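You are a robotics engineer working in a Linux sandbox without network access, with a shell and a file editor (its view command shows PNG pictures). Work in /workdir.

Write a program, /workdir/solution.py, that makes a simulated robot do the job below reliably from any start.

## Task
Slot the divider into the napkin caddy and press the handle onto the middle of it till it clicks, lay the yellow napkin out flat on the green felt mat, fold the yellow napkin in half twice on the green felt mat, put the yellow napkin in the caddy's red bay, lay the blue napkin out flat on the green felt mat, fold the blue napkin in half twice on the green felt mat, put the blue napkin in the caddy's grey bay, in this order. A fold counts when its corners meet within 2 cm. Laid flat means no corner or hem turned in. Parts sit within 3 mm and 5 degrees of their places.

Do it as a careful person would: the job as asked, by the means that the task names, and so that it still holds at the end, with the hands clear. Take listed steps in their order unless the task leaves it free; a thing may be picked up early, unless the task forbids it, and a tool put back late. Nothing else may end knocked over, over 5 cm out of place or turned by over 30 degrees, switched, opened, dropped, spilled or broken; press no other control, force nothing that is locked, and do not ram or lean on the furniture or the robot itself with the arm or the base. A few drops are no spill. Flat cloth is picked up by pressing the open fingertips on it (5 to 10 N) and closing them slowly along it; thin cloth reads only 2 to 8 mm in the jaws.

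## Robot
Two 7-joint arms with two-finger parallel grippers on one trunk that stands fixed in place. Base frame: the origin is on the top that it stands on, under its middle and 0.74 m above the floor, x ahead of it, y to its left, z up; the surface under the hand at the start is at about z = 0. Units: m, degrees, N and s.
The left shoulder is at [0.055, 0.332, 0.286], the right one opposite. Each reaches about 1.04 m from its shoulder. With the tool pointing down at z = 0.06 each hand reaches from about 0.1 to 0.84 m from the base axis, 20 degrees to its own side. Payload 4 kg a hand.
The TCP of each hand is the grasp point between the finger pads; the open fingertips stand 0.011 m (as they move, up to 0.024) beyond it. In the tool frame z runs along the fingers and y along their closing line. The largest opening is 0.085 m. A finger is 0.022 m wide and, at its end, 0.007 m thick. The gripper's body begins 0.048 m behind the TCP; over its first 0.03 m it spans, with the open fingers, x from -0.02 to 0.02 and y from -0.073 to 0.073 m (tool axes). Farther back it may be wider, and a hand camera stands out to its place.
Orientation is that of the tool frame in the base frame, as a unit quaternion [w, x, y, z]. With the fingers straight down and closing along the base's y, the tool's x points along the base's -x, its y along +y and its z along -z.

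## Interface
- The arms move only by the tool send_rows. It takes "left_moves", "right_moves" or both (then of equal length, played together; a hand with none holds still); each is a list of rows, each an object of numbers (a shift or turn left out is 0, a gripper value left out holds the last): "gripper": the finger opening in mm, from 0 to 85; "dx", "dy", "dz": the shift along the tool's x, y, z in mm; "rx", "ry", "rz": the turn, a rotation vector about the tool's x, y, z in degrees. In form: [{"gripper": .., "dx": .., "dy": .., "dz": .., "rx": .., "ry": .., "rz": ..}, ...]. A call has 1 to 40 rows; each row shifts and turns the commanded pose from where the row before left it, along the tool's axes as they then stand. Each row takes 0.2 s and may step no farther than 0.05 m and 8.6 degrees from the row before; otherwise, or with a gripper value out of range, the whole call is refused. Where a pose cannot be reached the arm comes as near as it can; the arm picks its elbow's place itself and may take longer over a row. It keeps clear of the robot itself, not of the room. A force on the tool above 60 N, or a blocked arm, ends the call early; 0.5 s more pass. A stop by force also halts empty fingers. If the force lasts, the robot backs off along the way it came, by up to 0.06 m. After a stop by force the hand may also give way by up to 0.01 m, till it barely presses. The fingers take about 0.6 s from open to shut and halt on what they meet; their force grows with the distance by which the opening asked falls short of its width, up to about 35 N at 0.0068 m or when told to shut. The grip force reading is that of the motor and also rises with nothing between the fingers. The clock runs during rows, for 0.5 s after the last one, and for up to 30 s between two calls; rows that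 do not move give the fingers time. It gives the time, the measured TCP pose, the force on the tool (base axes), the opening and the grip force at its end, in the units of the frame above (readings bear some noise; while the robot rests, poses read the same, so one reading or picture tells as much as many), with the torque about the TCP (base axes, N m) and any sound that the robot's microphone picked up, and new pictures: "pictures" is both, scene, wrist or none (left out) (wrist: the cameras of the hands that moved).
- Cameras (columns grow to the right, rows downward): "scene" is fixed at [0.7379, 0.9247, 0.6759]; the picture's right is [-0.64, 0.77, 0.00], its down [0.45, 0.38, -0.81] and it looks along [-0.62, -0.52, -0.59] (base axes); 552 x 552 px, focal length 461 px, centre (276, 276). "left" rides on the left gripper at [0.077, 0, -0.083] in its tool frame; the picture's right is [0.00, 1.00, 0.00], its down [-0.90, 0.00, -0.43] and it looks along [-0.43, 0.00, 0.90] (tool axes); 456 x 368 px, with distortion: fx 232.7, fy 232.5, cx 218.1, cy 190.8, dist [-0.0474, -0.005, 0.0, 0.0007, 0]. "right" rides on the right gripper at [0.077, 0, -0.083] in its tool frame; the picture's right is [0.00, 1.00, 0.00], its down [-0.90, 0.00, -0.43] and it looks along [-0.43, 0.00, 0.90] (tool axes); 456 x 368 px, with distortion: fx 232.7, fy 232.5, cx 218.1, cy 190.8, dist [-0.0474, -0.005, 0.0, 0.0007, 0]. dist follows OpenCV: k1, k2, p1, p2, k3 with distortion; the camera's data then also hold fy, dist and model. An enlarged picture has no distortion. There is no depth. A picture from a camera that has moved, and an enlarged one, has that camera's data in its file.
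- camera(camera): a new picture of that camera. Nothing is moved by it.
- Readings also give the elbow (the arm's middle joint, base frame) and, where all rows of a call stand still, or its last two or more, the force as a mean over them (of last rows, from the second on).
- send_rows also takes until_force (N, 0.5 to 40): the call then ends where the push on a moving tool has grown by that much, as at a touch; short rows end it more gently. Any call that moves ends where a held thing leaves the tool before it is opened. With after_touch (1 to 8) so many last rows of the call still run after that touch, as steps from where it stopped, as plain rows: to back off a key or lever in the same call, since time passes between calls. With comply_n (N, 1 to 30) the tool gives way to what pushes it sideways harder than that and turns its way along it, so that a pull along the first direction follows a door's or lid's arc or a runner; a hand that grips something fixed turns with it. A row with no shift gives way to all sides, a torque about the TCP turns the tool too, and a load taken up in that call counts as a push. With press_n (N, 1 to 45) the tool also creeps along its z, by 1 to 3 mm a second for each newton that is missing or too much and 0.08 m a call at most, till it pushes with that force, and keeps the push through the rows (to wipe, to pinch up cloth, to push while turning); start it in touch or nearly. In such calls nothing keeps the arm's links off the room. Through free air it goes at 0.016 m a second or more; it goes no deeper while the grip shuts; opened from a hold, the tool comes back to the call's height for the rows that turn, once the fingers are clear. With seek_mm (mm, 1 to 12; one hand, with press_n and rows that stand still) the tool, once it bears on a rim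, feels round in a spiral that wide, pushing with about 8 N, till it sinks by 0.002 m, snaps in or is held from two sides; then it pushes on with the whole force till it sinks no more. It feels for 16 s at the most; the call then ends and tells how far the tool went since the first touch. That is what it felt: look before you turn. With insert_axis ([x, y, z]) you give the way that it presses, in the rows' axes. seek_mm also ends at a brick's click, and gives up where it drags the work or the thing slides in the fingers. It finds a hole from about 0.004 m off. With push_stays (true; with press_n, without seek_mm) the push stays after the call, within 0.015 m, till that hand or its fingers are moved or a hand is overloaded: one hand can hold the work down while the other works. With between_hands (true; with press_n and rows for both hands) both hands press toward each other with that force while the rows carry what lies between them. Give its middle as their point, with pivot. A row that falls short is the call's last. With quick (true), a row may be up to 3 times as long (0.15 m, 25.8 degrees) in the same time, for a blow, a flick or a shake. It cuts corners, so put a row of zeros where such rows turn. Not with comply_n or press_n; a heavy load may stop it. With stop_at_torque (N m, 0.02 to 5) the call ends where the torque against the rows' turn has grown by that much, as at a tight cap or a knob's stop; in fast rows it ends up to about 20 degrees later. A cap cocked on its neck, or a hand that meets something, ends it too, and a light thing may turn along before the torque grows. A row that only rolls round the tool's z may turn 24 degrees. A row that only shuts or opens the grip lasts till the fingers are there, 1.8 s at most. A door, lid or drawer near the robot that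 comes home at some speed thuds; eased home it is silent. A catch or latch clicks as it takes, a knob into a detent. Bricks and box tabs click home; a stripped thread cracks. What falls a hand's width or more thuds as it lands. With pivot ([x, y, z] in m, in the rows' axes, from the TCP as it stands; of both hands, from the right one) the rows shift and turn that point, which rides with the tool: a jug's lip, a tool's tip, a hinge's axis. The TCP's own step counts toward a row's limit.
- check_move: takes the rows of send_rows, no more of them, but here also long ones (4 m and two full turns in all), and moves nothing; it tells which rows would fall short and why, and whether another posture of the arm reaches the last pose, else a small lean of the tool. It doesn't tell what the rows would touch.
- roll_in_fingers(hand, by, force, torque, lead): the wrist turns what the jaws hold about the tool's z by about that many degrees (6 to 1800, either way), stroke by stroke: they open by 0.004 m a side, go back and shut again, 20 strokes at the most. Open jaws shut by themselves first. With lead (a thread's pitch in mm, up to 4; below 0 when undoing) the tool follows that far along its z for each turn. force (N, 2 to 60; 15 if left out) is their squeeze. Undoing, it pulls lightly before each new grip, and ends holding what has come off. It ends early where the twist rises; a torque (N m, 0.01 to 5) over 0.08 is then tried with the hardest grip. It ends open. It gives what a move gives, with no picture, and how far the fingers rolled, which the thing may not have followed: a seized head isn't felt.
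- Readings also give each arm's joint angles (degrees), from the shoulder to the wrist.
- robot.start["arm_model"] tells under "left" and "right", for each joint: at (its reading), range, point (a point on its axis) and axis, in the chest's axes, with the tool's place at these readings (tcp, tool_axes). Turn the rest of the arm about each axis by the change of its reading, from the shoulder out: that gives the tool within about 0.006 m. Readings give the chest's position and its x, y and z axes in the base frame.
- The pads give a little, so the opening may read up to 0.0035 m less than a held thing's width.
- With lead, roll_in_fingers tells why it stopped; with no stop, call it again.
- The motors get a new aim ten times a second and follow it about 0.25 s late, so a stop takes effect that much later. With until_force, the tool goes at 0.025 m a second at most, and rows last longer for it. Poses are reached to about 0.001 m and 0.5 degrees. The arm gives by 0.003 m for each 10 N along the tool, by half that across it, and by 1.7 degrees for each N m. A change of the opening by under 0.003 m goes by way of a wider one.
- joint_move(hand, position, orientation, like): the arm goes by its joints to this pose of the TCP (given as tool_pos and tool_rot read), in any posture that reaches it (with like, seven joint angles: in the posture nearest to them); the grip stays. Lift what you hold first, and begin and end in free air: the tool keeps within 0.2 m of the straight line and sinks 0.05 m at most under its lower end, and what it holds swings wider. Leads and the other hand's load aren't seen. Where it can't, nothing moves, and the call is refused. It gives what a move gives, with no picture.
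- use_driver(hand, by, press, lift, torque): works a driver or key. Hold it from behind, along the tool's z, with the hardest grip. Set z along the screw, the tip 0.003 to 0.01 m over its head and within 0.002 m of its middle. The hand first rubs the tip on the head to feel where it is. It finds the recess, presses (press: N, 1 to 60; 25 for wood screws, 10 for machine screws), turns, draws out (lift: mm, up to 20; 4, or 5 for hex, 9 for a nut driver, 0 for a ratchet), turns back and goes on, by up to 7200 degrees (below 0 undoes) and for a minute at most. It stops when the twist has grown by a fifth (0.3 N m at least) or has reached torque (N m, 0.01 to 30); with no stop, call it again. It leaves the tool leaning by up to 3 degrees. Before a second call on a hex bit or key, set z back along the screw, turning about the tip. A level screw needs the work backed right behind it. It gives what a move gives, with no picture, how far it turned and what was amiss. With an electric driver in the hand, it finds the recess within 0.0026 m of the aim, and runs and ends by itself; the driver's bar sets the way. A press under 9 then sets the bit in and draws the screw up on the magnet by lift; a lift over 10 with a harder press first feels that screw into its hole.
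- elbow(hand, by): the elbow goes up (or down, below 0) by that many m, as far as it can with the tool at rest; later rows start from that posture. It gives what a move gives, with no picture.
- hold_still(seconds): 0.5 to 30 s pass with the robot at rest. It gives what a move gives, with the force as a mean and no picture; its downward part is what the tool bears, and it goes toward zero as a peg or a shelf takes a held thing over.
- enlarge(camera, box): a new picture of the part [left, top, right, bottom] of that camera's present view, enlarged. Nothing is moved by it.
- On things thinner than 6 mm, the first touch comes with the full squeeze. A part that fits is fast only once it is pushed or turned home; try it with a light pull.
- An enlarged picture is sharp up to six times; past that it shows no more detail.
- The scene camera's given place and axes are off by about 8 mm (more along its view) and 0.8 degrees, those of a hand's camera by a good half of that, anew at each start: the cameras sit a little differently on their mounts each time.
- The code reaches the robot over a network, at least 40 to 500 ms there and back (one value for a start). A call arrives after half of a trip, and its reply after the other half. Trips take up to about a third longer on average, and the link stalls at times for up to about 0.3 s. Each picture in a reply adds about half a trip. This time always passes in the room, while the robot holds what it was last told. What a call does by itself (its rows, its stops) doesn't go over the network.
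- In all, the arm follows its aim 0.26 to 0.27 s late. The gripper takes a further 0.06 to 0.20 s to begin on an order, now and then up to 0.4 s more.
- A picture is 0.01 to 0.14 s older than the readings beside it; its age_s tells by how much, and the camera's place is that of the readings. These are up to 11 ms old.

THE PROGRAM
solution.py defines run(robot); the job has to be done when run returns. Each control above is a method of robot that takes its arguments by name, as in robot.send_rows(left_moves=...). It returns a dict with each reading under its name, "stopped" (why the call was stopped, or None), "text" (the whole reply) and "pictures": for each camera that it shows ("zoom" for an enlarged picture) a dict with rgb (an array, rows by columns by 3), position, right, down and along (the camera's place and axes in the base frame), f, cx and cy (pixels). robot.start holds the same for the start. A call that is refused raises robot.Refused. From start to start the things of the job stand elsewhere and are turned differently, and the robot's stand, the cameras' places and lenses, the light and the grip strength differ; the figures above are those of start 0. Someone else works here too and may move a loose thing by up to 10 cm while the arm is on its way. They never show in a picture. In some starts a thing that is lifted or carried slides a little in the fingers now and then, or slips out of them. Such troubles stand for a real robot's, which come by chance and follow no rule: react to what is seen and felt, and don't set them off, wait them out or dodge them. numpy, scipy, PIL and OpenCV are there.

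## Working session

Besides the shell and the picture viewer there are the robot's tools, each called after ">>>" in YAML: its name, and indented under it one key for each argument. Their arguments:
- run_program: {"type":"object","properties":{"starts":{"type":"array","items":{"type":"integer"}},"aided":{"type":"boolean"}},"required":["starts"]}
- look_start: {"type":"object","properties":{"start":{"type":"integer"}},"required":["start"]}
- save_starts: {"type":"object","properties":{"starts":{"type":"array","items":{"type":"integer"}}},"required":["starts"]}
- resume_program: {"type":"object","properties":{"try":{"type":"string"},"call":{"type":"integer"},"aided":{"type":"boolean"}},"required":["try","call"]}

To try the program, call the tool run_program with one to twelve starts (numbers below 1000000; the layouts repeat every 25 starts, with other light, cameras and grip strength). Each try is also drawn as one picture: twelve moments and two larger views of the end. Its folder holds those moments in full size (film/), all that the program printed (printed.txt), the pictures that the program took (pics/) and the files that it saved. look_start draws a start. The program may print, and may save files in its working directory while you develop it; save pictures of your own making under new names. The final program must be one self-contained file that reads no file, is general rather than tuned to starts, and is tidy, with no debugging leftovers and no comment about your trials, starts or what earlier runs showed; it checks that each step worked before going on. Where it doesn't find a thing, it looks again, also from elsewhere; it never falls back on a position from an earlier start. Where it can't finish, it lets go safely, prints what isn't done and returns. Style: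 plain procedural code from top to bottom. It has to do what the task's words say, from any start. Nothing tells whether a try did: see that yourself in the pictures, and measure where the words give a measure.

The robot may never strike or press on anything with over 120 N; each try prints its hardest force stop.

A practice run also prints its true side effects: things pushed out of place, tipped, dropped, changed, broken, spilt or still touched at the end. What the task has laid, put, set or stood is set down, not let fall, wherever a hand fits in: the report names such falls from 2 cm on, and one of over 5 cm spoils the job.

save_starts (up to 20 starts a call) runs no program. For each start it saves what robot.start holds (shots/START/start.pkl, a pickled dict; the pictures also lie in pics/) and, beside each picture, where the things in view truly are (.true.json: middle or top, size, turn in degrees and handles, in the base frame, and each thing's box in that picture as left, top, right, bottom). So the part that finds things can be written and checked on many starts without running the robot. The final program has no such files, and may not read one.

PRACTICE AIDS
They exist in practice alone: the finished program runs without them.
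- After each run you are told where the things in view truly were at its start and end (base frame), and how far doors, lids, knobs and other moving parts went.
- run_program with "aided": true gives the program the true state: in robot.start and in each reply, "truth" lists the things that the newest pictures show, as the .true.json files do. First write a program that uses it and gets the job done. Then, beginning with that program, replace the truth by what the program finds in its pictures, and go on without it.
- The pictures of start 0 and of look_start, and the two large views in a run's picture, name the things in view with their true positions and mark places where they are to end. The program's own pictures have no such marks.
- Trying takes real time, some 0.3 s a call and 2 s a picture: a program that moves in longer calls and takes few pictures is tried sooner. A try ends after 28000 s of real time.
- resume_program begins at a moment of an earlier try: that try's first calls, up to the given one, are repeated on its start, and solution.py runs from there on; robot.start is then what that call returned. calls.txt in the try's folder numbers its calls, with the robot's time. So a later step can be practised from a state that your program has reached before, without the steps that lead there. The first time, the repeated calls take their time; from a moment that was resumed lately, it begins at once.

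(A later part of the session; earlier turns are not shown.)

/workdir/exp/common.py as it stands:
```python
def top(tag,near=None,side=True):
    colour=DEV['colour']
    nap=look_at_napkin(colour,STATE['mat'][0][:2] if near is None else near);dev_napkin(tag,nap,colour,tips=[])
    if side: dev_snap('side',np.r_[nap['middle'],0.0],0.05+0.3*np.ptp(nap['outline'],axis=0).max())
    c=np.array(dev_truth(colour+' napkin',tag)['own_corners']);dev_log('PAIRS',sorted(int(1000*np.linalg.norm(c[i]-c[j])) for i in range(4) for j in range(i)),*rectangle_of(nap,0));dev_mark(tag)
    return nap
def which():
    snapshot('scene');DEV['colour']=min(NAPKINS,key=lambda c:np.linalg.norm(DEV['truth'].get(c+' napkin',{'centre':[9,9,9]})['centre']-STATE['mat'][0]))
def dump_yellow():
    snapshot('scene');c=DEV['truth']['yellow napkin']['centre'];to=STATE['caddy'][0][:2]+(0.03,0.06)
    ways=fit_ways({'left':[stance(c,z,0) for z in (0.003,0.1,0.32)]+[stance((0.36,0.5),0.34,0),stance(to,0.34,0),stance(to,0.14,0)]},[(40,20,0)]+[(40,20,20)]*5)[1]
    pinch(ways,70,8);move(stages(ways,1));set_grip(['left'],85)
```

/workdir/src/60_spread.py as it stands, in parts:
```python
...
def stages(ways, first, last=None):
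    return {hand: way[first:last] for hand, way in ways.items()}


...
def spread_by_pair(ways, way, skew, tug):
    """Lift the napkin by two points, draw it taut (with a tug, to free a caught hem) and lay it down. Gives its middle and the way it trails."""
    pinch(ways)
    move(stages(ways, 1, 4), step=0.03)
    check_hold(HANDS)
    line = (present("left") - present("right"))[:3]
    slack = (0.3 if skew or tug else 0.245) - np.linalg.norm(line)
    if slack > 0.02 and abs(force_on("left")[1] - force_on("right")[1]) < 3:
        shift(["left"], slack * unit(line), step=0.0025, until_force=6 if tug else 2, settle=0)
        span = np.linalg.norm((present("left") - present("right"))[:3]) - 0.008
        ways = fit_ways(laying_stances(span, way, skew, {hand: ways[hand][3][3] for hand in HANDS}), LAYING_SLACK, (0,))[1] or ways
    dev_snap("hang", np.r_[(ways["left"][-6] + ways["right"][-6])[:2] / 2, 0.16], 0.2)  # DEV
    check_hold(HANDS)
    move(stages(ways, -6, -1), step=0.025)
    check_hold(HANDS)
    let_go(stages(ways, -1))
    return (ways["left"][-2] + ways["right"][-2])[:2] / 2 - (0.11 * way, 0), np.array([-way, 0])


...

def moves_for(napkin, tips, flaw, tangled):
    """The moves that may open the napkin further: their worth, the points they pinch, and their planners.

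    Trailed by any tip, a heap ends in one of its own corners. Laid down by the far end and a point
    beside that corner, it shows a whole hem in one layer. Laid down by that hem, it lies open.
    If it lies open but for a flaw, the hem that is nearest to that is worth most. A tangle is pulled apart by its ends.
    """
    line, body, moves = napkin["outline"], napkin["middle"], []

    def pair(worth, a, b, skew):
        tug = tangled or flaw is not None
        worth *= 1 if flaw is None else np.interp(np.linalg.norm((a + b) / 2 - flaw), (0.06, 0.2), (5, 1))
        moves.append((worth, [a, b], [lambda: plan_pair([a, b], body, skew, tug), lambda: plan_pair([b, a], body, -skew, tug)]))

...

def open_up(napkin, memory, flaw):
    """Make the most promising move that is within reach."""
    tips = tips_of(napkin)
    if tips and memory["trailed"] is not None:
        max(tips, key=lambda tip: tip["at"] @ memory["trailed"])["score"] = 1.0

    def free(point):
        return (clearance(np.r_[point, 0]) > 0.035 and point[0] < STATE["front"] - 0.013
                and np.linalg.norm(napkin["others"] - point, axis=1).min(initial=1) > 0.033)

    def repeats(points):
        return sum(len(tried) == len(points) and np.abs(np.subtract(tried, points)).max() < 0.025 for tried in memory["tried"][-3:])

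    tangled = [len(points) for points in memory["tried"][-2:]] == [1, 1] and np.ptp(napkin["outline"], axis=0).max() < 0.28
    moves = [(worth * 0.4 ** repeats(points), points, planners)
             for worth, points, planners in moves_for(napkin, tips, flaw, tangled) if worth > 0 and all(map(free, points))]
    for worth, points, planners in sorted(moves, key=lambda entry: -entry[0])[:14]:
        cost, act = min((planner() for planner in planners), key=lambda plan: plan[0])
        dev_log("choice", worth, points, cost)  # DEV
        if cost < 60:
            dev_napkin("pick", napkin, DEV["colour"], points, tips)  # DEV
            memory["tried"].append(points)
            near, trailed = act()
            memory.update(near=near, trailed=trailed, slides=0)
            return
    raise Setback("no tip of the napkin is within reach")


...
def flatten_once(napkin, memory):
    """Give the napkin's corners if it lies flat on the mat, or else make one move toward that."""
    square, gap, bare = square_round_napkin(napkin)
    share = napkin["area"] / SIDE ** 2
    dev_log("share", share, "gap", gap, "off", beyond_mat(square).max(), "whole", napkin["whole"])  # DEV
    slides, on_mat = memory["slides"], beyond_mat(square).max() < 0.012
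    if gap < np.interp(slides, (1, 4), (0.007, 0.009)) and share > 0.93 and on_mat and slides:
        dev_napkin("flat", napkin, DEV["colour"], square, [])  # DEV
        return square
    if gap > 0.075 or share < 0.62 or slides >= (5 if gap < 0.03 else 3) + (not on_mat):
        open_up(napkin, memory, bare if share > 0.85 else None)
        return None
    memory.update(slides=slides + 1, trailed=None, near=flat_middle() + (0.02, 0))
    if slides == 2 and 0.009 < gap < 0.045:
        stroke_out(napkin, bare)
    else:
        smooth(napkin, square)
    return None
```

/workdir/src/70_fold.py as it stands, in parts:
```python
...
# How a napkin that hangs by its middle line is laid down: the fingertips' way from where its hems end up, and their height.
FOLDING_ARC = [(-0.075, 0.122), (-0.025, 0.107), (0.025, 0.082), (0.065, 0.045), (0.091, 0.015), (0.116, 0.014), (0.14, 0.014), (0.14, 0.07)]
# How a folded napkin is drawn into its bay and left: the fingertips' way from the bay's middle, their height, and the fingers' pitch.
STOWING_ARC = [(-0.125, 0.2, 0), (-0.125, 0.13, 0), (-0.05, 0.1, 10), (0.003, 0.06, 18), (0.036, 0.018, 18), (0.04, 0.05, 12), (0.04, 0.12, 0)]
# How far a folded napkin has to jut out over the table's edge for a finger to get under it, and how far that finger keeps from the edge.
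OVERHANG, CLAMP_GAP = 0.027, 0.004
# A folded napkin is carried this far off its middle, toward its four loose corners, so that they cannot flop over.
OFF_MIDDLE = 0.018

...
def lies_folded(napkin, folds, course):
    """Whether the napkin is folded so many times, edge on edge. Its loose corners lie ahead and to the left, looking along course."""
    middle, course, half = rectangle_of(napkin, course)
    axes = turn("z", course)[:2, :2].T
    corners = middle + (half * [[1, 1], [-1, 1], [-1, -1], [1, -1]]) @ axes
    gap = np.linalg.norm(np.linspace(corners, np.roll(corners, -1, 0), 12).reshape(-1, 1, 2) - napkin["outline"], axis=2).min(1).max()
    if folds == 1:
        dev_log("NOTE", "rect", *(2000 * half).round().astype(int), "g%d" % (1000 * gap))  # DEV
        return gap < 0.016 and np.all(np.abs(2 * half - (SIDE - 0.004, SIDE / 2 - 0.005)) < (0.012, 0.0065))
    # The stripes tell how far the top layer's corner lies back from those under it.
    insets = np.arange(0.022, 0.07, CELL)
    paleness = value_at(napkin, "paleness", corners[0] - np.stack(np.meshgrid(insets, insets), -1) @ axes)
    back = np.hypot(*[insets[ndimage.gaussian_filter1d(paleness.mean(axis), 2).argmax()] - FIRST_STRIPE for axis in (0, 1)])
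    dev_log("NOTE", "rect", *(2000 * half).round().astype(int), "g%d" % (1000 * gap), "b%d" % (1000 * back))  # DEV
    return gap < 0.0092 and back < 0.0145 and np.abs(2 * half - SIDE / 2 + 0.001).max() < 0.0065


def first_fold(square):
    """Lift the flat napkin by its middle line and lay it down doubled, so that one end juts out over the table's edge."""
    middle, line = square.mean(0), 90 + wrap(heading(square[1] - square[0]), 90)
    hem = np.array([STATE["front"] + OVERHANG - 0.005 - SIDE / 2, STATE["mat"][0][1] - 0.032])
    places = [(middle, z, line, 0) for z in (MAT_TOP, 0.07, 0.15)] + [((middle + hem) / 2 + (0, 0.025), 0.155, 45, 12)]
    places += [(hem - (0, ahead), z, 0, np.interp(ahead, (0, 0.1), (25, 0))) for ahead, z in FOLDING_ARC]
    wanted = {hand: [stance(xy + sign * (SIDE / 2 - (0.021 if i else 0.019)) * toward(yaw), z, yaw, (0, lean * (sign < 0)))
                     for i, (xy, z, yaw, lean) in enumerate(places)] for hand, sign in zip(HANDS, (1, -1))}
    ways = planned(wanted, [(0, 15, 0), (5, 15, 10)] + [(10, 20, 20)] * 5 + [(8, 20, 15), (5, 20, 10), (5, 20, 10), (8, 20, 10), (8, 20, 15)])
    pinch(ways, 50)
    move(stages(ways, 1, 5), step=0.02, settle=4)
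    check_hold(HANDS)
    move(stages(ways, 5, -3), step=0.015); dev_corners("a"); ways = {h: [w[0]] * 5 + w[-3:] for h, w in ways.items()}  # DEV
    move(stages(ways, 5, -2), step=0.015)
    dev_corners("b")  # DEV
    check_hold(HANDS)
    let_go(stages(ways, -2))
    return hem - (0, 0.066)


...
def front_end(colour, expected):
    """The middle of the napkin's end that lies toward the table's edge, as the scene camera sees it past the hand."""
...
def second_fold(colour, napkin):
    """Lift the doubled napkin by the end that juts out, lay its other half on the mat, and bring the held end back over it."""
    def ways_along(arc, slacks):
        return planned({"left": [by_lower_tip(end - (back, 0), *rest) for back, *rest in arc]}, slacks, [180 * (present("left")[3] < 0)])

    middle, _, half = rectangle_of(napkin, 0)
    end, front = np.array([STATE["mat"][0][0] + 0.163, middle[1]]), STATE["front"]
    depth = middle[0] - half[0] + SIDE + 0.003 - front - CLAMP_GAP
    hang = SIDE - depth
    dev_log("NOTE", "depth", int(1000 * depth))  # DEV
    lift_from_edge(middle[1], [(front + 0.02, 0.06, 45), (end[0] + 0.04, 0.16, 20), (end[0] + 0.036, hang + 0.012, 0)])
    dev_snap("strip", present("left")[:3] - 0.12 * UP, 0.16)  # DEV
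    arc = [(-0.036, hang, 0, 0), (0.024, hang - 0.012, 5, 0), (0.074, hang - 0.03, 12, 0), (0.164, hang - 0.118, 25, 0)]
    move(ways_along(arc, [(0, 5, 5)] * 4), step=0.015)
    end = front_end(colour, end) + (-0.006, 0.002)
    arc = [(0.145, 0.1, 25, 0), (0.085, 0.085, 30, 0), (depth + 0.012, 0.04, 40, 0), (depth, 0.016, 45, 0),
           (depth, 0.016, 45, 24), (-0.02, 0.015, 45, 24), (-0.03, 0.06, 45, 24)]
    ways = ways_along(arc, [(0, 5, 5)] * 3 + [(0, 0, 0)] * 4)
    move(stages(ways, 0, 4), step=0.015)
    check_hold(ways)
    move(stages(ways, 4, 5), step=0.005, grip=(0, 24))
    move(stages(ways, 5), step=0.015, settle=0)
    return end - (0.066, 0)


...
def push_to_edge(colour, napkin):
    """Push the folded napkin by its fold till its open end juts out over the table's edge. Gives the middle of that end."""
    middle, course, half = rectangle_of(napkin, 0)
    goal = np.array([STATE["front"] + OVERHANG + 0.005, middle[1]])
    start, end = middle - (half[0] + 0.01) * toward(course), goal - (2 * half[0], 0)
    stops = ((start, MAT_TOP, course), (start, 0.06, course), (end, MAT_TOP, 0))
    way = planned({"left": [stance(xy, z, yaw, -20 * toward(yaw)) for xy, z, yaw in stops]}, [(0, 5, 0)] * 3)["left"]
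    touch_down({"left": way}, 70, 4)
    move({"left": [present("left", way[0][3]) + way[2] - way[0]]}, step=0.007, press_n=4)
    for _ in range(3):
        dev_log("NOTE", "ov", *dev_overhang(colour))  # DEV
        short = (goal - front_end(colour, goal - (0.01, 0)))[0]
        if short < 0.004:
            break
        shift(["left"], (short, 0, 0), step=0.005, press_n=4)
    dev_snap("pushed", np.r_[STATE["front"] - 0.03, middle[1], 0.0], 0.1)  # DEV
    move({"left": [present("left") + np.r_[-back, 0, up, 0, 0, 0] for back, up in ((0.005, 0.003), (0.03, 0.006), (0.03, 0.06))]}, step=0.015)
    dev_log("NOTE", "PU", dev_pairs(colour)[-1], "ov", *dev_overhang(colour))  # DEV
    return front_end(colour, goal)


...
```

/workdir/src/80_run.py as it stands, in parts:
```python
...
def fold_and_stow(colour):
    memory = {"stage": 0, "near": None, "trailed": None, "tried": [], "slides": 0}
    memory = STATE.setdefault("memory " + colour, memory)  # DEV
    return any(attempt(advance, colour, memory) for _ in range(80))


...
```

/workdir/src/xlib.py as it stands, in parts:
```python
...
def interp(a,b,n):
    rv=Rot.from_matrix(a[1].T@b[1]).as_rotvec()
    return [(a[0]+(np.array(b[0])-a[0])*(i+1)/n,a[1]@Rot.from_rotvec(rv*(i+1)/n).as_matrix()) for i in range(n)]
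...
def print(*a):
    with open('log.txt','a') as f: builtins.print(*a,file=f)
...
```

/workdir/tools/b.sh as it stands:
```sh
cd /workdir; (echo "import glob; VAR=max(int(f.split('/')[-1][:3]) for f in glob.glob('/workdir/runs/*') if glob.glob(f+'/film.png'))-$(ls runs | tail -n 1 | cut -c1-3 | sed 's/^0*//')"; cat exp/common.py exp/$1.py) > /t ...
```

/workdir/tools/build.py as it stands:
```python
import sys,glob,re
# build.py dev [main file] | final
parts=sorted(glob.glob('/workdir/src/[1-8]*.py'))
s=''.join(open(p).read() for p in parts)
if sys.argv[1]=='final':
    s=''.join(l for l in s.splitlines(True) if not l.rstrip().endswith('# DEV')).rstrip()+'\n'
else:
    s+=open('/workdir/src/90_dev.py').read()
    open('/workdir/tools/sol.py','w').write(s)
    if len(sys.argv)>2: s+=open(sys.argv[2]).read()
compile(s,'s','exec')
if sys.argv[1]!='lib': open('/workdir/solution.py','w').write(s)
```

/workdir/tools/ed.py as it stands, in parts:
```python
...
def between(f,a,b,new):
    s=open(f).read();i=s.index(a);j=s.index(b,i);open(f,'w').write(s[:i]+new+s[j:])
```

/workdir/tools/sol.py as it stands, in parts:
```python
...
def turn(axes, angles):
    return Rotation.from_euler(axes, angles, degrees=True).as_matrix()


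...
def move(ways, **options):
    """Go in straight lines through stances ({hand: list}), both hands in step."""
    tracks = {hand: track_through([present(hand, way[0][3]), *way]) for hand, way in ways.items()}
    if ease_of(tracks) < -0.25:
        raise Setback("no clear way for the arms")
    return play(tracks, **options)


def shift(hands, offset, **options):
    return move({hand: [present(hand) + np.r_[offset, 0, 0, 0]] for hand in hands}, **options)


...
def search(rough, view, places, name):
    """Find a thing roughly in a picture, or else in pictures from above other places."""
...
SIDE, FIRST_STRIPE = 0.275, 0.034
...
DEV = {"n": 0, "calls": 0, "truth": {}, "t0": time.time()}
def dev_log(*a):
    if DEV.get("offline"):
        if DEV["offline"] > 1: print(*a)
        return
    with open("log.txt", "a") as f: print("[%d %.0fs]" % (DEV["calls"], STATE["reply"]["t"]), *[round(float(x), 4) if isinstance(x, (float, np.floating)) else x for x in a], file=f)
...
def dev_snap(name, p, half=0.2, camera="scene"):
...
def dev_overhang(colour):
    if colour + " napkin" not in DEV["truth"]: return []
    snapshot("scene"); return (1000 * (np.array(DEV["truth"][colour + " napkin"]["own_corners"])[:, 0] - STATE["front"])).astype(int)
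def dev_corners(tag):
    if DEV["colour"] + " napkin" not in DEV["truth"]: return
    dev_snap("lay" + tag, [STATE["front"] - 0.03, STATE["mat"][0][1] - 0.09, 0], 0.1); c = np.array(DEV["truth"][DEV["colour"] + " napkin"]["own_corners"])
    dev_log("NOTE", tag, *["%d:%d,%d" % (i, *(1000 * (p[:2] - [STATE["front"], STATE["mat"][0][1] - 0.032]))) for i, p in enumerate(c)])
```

```bash
cd /workdir; cat > /tmp/reg.py <<'E'
import sys,re,glob,pickle,numpy as np
D=[]
for r in sorted(glob.glob('/workdir/runs/06[89]*')+glob.glob('/workdir/runs/07*')):
    t=open(r+'/log.txt').read()
    looks={int(m.group(1)):(m.group(2),np.array(eval(m.group(3)))*1000) for m in re.finditer(r'\[(\d+) \d+s\] TRUTH  (\w+ napkin) (\[\[.*?\]\])',t)}
    calls=[l for l in open(r+'/calls.log') if 'first_fold>pinch' in l and 'press_down' not in l and 'touch_down' not in l and ' L ' in l and ' R ' in l]
    flats=[int(f.split('/')[-1].split('_')[0]) for f in glob.glob(r+'/d/*_flat.png')]
    for m in re.finditer(r'NOTE F1@(\d+)',t):
        n=int(m.group(1))
        if not [f for f in flats if f<n]: continue
        f=max(f for f in flats if f<n)
        if f not in looks: continue
        c=looks[n][1];c0=looks[f][1]
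        l=[l for l in calls if f<int(l.split()[0])<n][-1]
        o=np.argsort(-c0[:,1]);row=[]
        for h,p in zip('LR',(o[:2],o[2:])):
            p=sorted(p,key=lambda k:c0[k,0]);g=re.search(' %s (\S+) w(\S+) F(\S+)'%h,l);pos=np.array(eval(g.group(1)));F=eval(g.group(3))
            u=(c0[p[1]]-c0[p[0]])[:2];L=np.linalg.norm(u);u/=L;d=pos[:2]-c0[p,:2].mean(0)
            row+=[d@u,abs(d@[-u[1],u[0]]),L,float(g.group(2)),F[0],(c[p[0]]-c[p[1]])[1]]
        D.append(row)
D=np.array(D);np.set_printoptions(precision=1,suppress=True,linewidth=200);print(D[np.argsort(D[:,0])]);print(D.mean(0))
for k in (0,6): print([round(np.corrcoef(D[:,k+i],D[:,k+5])[0,1],2) for i in range(5)],np.polyfit(D[:,k],D[:,k+5],1))
E
python3 /tmp/reg.py
```

```text
[[ -7.2  17.  269.    4.4   0.2   9.   -0.9  18.6 276.    3.2   1.4  -4. ]
 [ -6.5  18.9 270.    4.2   1.2  12.   -3.6  14.9 273.2   1.9   1.7  -2. ]
 [ -5.3  17.8 272.    2.2   1.3  14.   -0.9  17.6 278.    1.9   0.6  -1. ]
 [ -5.2  20.1 272.1   2.2   0.1   4.   -0.   20.6 276.1   2.    2.2  -4. ]
 [ -3.2  19.8 277.3   2.   -0.3  12.   -0.8  17.1 276.6   2.3  -1.5  -2. ]
 [ -3.2  21.3 275.    2.1  -0.2   8.   -0.3  19.2 275.    5.3  -0.7  -7. ]
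 [ -2.6  18.2 273.2   3.8   0.7  17.   -2.7  17.6 273.8   2.   -0.1   2. ]
 [ -2.2  20.8 277.1   2.2   2.1  13.    2.3  17.1 276.    1.9  -0.4   3. ]
 [ -2.1  14.9 273.1   2.4   1.2   4.    0.3  15.3 273.    2.1  -0.8  -1. ]
 [ -2.   39.5 274.    1.8   0.1   9.    1.7  15.7 263.    2.5   1.   20. ]
 [ -1.6  19.4 274.1   5.   -0.3  12.   -1.2  17.4 268.1   1.8   1.2   0. ]
 [ -1.6  19.8 276.    2.4  -0.7   4.   -2.1  19.6 278.    2.1   0.5   1. ]
 [ -1.4  20.3 275.2   1.8   1.1  11.   -3.3  17.8 277.3   2.    1.7   2. ]
 [ -0.7  17.2 272.2   2.    0.7  14.   -1.1  15.  275.    1.9  -1.3   2. ]
 [ -0.7  20.2 271.    2.1  -0.2   8.   -4.1  16.7 265.    1.9   0.2  -5. ]
 [ -0.6  19.7 277.    4.1  -0.4  11.    2.5  19.2 276.    4.5  -2.    1. ]
 [ -0.6  22.  276.    4.4  -0.7   9.    0.5  15.7 278.    3.6  -0.1  -3. ]
 [ -0.3  19.8 276.    1.8  -1.   15.   -0.6  17.1 278.    1.9   0.   -1. ]
 [ -0.3  20.8 275.    1.8  -0.7  12.   -0.6  16.  276.    4.4  -0.2  -7. ]
 [ -0.1  22.2 277.    3.7   0.    9.   -0.5  21.4 275.    1.8   0.3   0. ]
 [  0.1  18.3 277.    1.8   2.   11.    0.3  13.4 272.1   2.    1.4   3. ]
 [  0.1  40.3 276.    2.    0.6   7.   -2.8  19.7 273.    2.4   1.5   1. ]
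 [  0.4  19.7 276.1   4.   -0.7  14.   -0.9  16.3 274.2   2.4   0.1  -1. ]
 [  0.4  14.8 275.2   3.1   1.6   6.   -5.9  15.7 271.4   2.1  -2.1  -8. ]
 [  0.6  15.4 277.    5.8   0.9  21.   -0.6  18.1 277.    2.   -1.6  -1. ]
 [  0.7  21.  276.    3.8  -0.2   9.    2.5  20.4 277.    2.1   0.9   2. ]
 [  0.7  19.9 271.    2.1   0.6  14.   -6.    9.2 267.2   3.7   0.7  -5. ]
 [  0.8  23.2 277.1   4.5  -1.6  16.   -1.8  19.2 271.1   1.8   1.2  -2. ]
 [  0.8  19.6 274.    2.5  -0.2  -2.   -3.4  20.6 274.2   2.2   0.3   6. ]
 [  1.2  18.4 277.    3.9  -0.5  -7.    0.7  17.6 275.    1.9  -2.8   3. ]
 [  1.3  38.9 275.    1.6  -0.9   5.   -0.8  19.4 276.    2.5  -0.4   3. ]
 [  1.3  21.2 277.    1.6   0.4  11.   -2.3  16.3 274.3   1.7   0.3   5. ]
 [  2.   17.7 266.7   2.   -0.3   9.   -0.1  19.2 277.5   2.1  -0.3   3. ]
 [  2.1  21.8 274.    2.    0.    8.   -6.5  15.1 269.3   2.3   1.9  -6. ]
 [  2.3  19.  274.    3.2   0.7  10.   -3.2  16.7 275.2   1.9  -0.5   0. ]
 [  2.4  39.  277.1   1.6  -1.8  13.   -1.9  19.8 274.1   2.   -0.2   2. ]
 [  2.8  19.2 276.1   2.2  -0.2  13.   -3.1  17.4 274.    4.2   0.7   0. ]
 [  2.8  19.1 277.    2.7  -1.2  12.   -0.7  18.9 274.    2.5   0.9   2. ]
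 [  3.1  18.6 271.2   3.7   1.3   9.   -3.2  19.6 275.    2.4   1.1   1. ]]
[ -0.5  21.4 274.5   2.8   0.1   9.9  -1.4  17.5 274.1   2.4   0.2   0.1]
[np.float64(-0.04), np.float64(-0.08), np.float64(0.06), np.float64(0.17), np.float64(0.07)] [-0.1  9.9]
[np.float64(0.4), np.float64(0.14), np.float64(-0.17), np.float64(-0.3), np.float64(0.06)] [0.9 1.3]/tmp/reg.py:17: SyntaxWarning: invalid escape sequence '\S'
  p=sorted(p,key=lambda k:c0[k,0]);g=re.search(' %s (\S+) w(\S+) F(\S+)'%h,l);pos=np.array(eval(g.group(1)));F=eval(g.group(3))
```

```bash
cd /workdir; cat > /tmp/e.py <<'E'
import sys;sys.path.insert(0,'tools');from ed import *
f='src/70_fold.py'
between(f,'FOLDING_ARC = ','# How a folded','FOLDING_ARC = [(-0.06, 0.125), (0, 0.107), (0.05, 0.082), (0.09, 0.045), (0.116, 0.014), (0.14, 0.014), (0.14, 0.07)]\n')
between(f,'STOWING_ARC = ','# How far a folded','STOWING_ARC = [(-0.125, 0.2, 0), (-0.125, 0.13, 0), (-0.05, 0.1, 10), (0.014, 0.055, 20), (0.029, 0.018, 20), (0.036, 0.05, 12), (0.036, 0.12, 0)]\n')
sub(f,'OFF_MIDDLE = 0.018','OFF_MIDDLE = 0.008',', so that they cannot flop over',', so that they flop over less',
'(0, lean * (sign < 0))','(0, lean)','OVERHANG - 0.005 - SIDE','OVERHANG - 0.003 - SIDE',
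'(5, 20, 10), (5, 20, 10), ','(5, 20, 10), ',
'''    move(stages(ways, 5, -3), step=0.015); dev_corners("a"); ways = {h: [w[0]] * 5 + w[-3:] for h, w in ways.items()}  # DEV\n''','',
'''    dev_corners("b")  # DEV\n''','','(-0.006, 0.002)','(-0.005, 0.002)','back < 0.0145','back < 0.0175',
'OVERHANG + 0.005, middle','OVERHANG + 0.003, middle')
between(f,'    for _ in range(3):\n        dev_log("NOTE", "ov"','    dev_snap("pushed"','''    dev_log("NOTE", "ov", *dev_overhang(colour))  # DEV
    short = (goal - front_end(colour, goal - (0.01, 0)))[0]
    if short > 0.004:
        shift(["left"], (min(short, 0.018), 0, 0), step=0.005, press_n=4)
''')
f='src/60_spread.py'
sub(f,'6 if tug else 2','4.5 if tug else 2',
'''        open_up(napkin, memory, bare if share > 0.85 else None)''',
'''        # A flaw that sliding has not cured is lifted by the hem beside it and by the hem across from it, in turn.
        beside = 2 * square.mean(0) - bare if memory["lifts"] % 2 else bare
        memory["lifts"] += slides > 0
        open_up(napkin, memory, beside if slides and share > 0.78 else None)''',
'def moves_for(napkin, tips, flaw, tangled)','def moves_for(napkin, tips, spot, tangled)',
'If it lies open but for a flaw, the hem that is nearest to that is worth most.','Where a spot is given, the hem that is nearest to it is worth most.',
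'tangled or flaw is not None','tangled or spot is not None',
'1 if flaw is None else np.interp(np.linalg.norm((a + b) / 2 - flaw)','1 if spot is None else np.interp(np.linalg.norm((a + b) / 2 - spot)',
'def open_up(napkin, memory, flaw)','def open_up(napkin, memory, spot)','moves_for(napkin, tips, flaw, tangled) if','moves_for(napkin, tips, spot, tangled) if')
sub('src/80_run.py','"slides": 0}','"slides": 0, "lifts": 0}')
E
python3 /tmp/e.py; python3 tools/build.py lib; cat /tmp/m.py; python3 /tmp/m.py 0 5 9 3 2>&1 | grep -v "^NOTE" | cut -c1-200 | tail -40
```

```text
import sys;sys.path.insert(0,'/workdir/tools')
from mock import *
DEV['offline']=1;DEV['colour']='x';sol.refind_caddy=lambda v:None
sol.dev_log=lambda *a: print(a[1][:6],"%.0f"%a[2],end=' | ') if a[0]=='plan' else None
for n in map(int,sys.argv[1:]):
    mock(n);STATE['fitted']=2;note_caddy(STATE['caddy']);print('\n',n,end=' ')
    try:
        c=first_fold(flat_middle()+0.136*np.array([[1,1],[-1,1],[-1,-1],[1,-1]]));look_down('left',c,0.46,0)
        sol.front_end=lambda c,e:e;sol.rectangle_of=lambda n,k:(n,0,(0.137,0.066));c=second_fold('x',c);look_down('left',c,0.46,0)
        for col in NAPKINS:
            sol.rectangle_of=lambda n,k:(n,0,(0.069,0.066));stow(col,c);travel(REST)
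    except Exception: print(err())

 0 first_ 3 | lift_f 1 | ways_a 0 | ways_a 0 | plan_s 3 | push_t 0 | lift_f 0 | plan_s 3 | plan_s 0 | push_t 0 | lift_f 0 | plan_s 0 | 
 5 first_ 8 | lift_f 0 | ways_a 1 | ways_a 0 | plan_s 0 | push_t 1 | lift_f 2 | plan_s 0 | plan_s 1 | push_t 1 | lift_f 2 | plan_s 1 | 
 9 first_ 8 | lift_f 0 | ways_a 1 | ways_a 0 | plan_s 0 | push_t 1 | lift_f 2 | plan_s 0 | plan_s 1 | push_t 1 | lift_f 2 | plan_s 1 | 
 3 first_ 3 | lift_f 1 | ways_a 0 | ways_a 0 | plan_s 0 | push_t 0 | lift_f 0 | plan_s 0 | plan_s 1 | push_t 0 | lift_f 0 | plan_s 1 | 
```

```bash
cd /workdir; bash tools/b.sh r2; df -h /workdir | tail -1
```

```text
02:49:14
/dev/vda        252G   14G   68G  18% /
```

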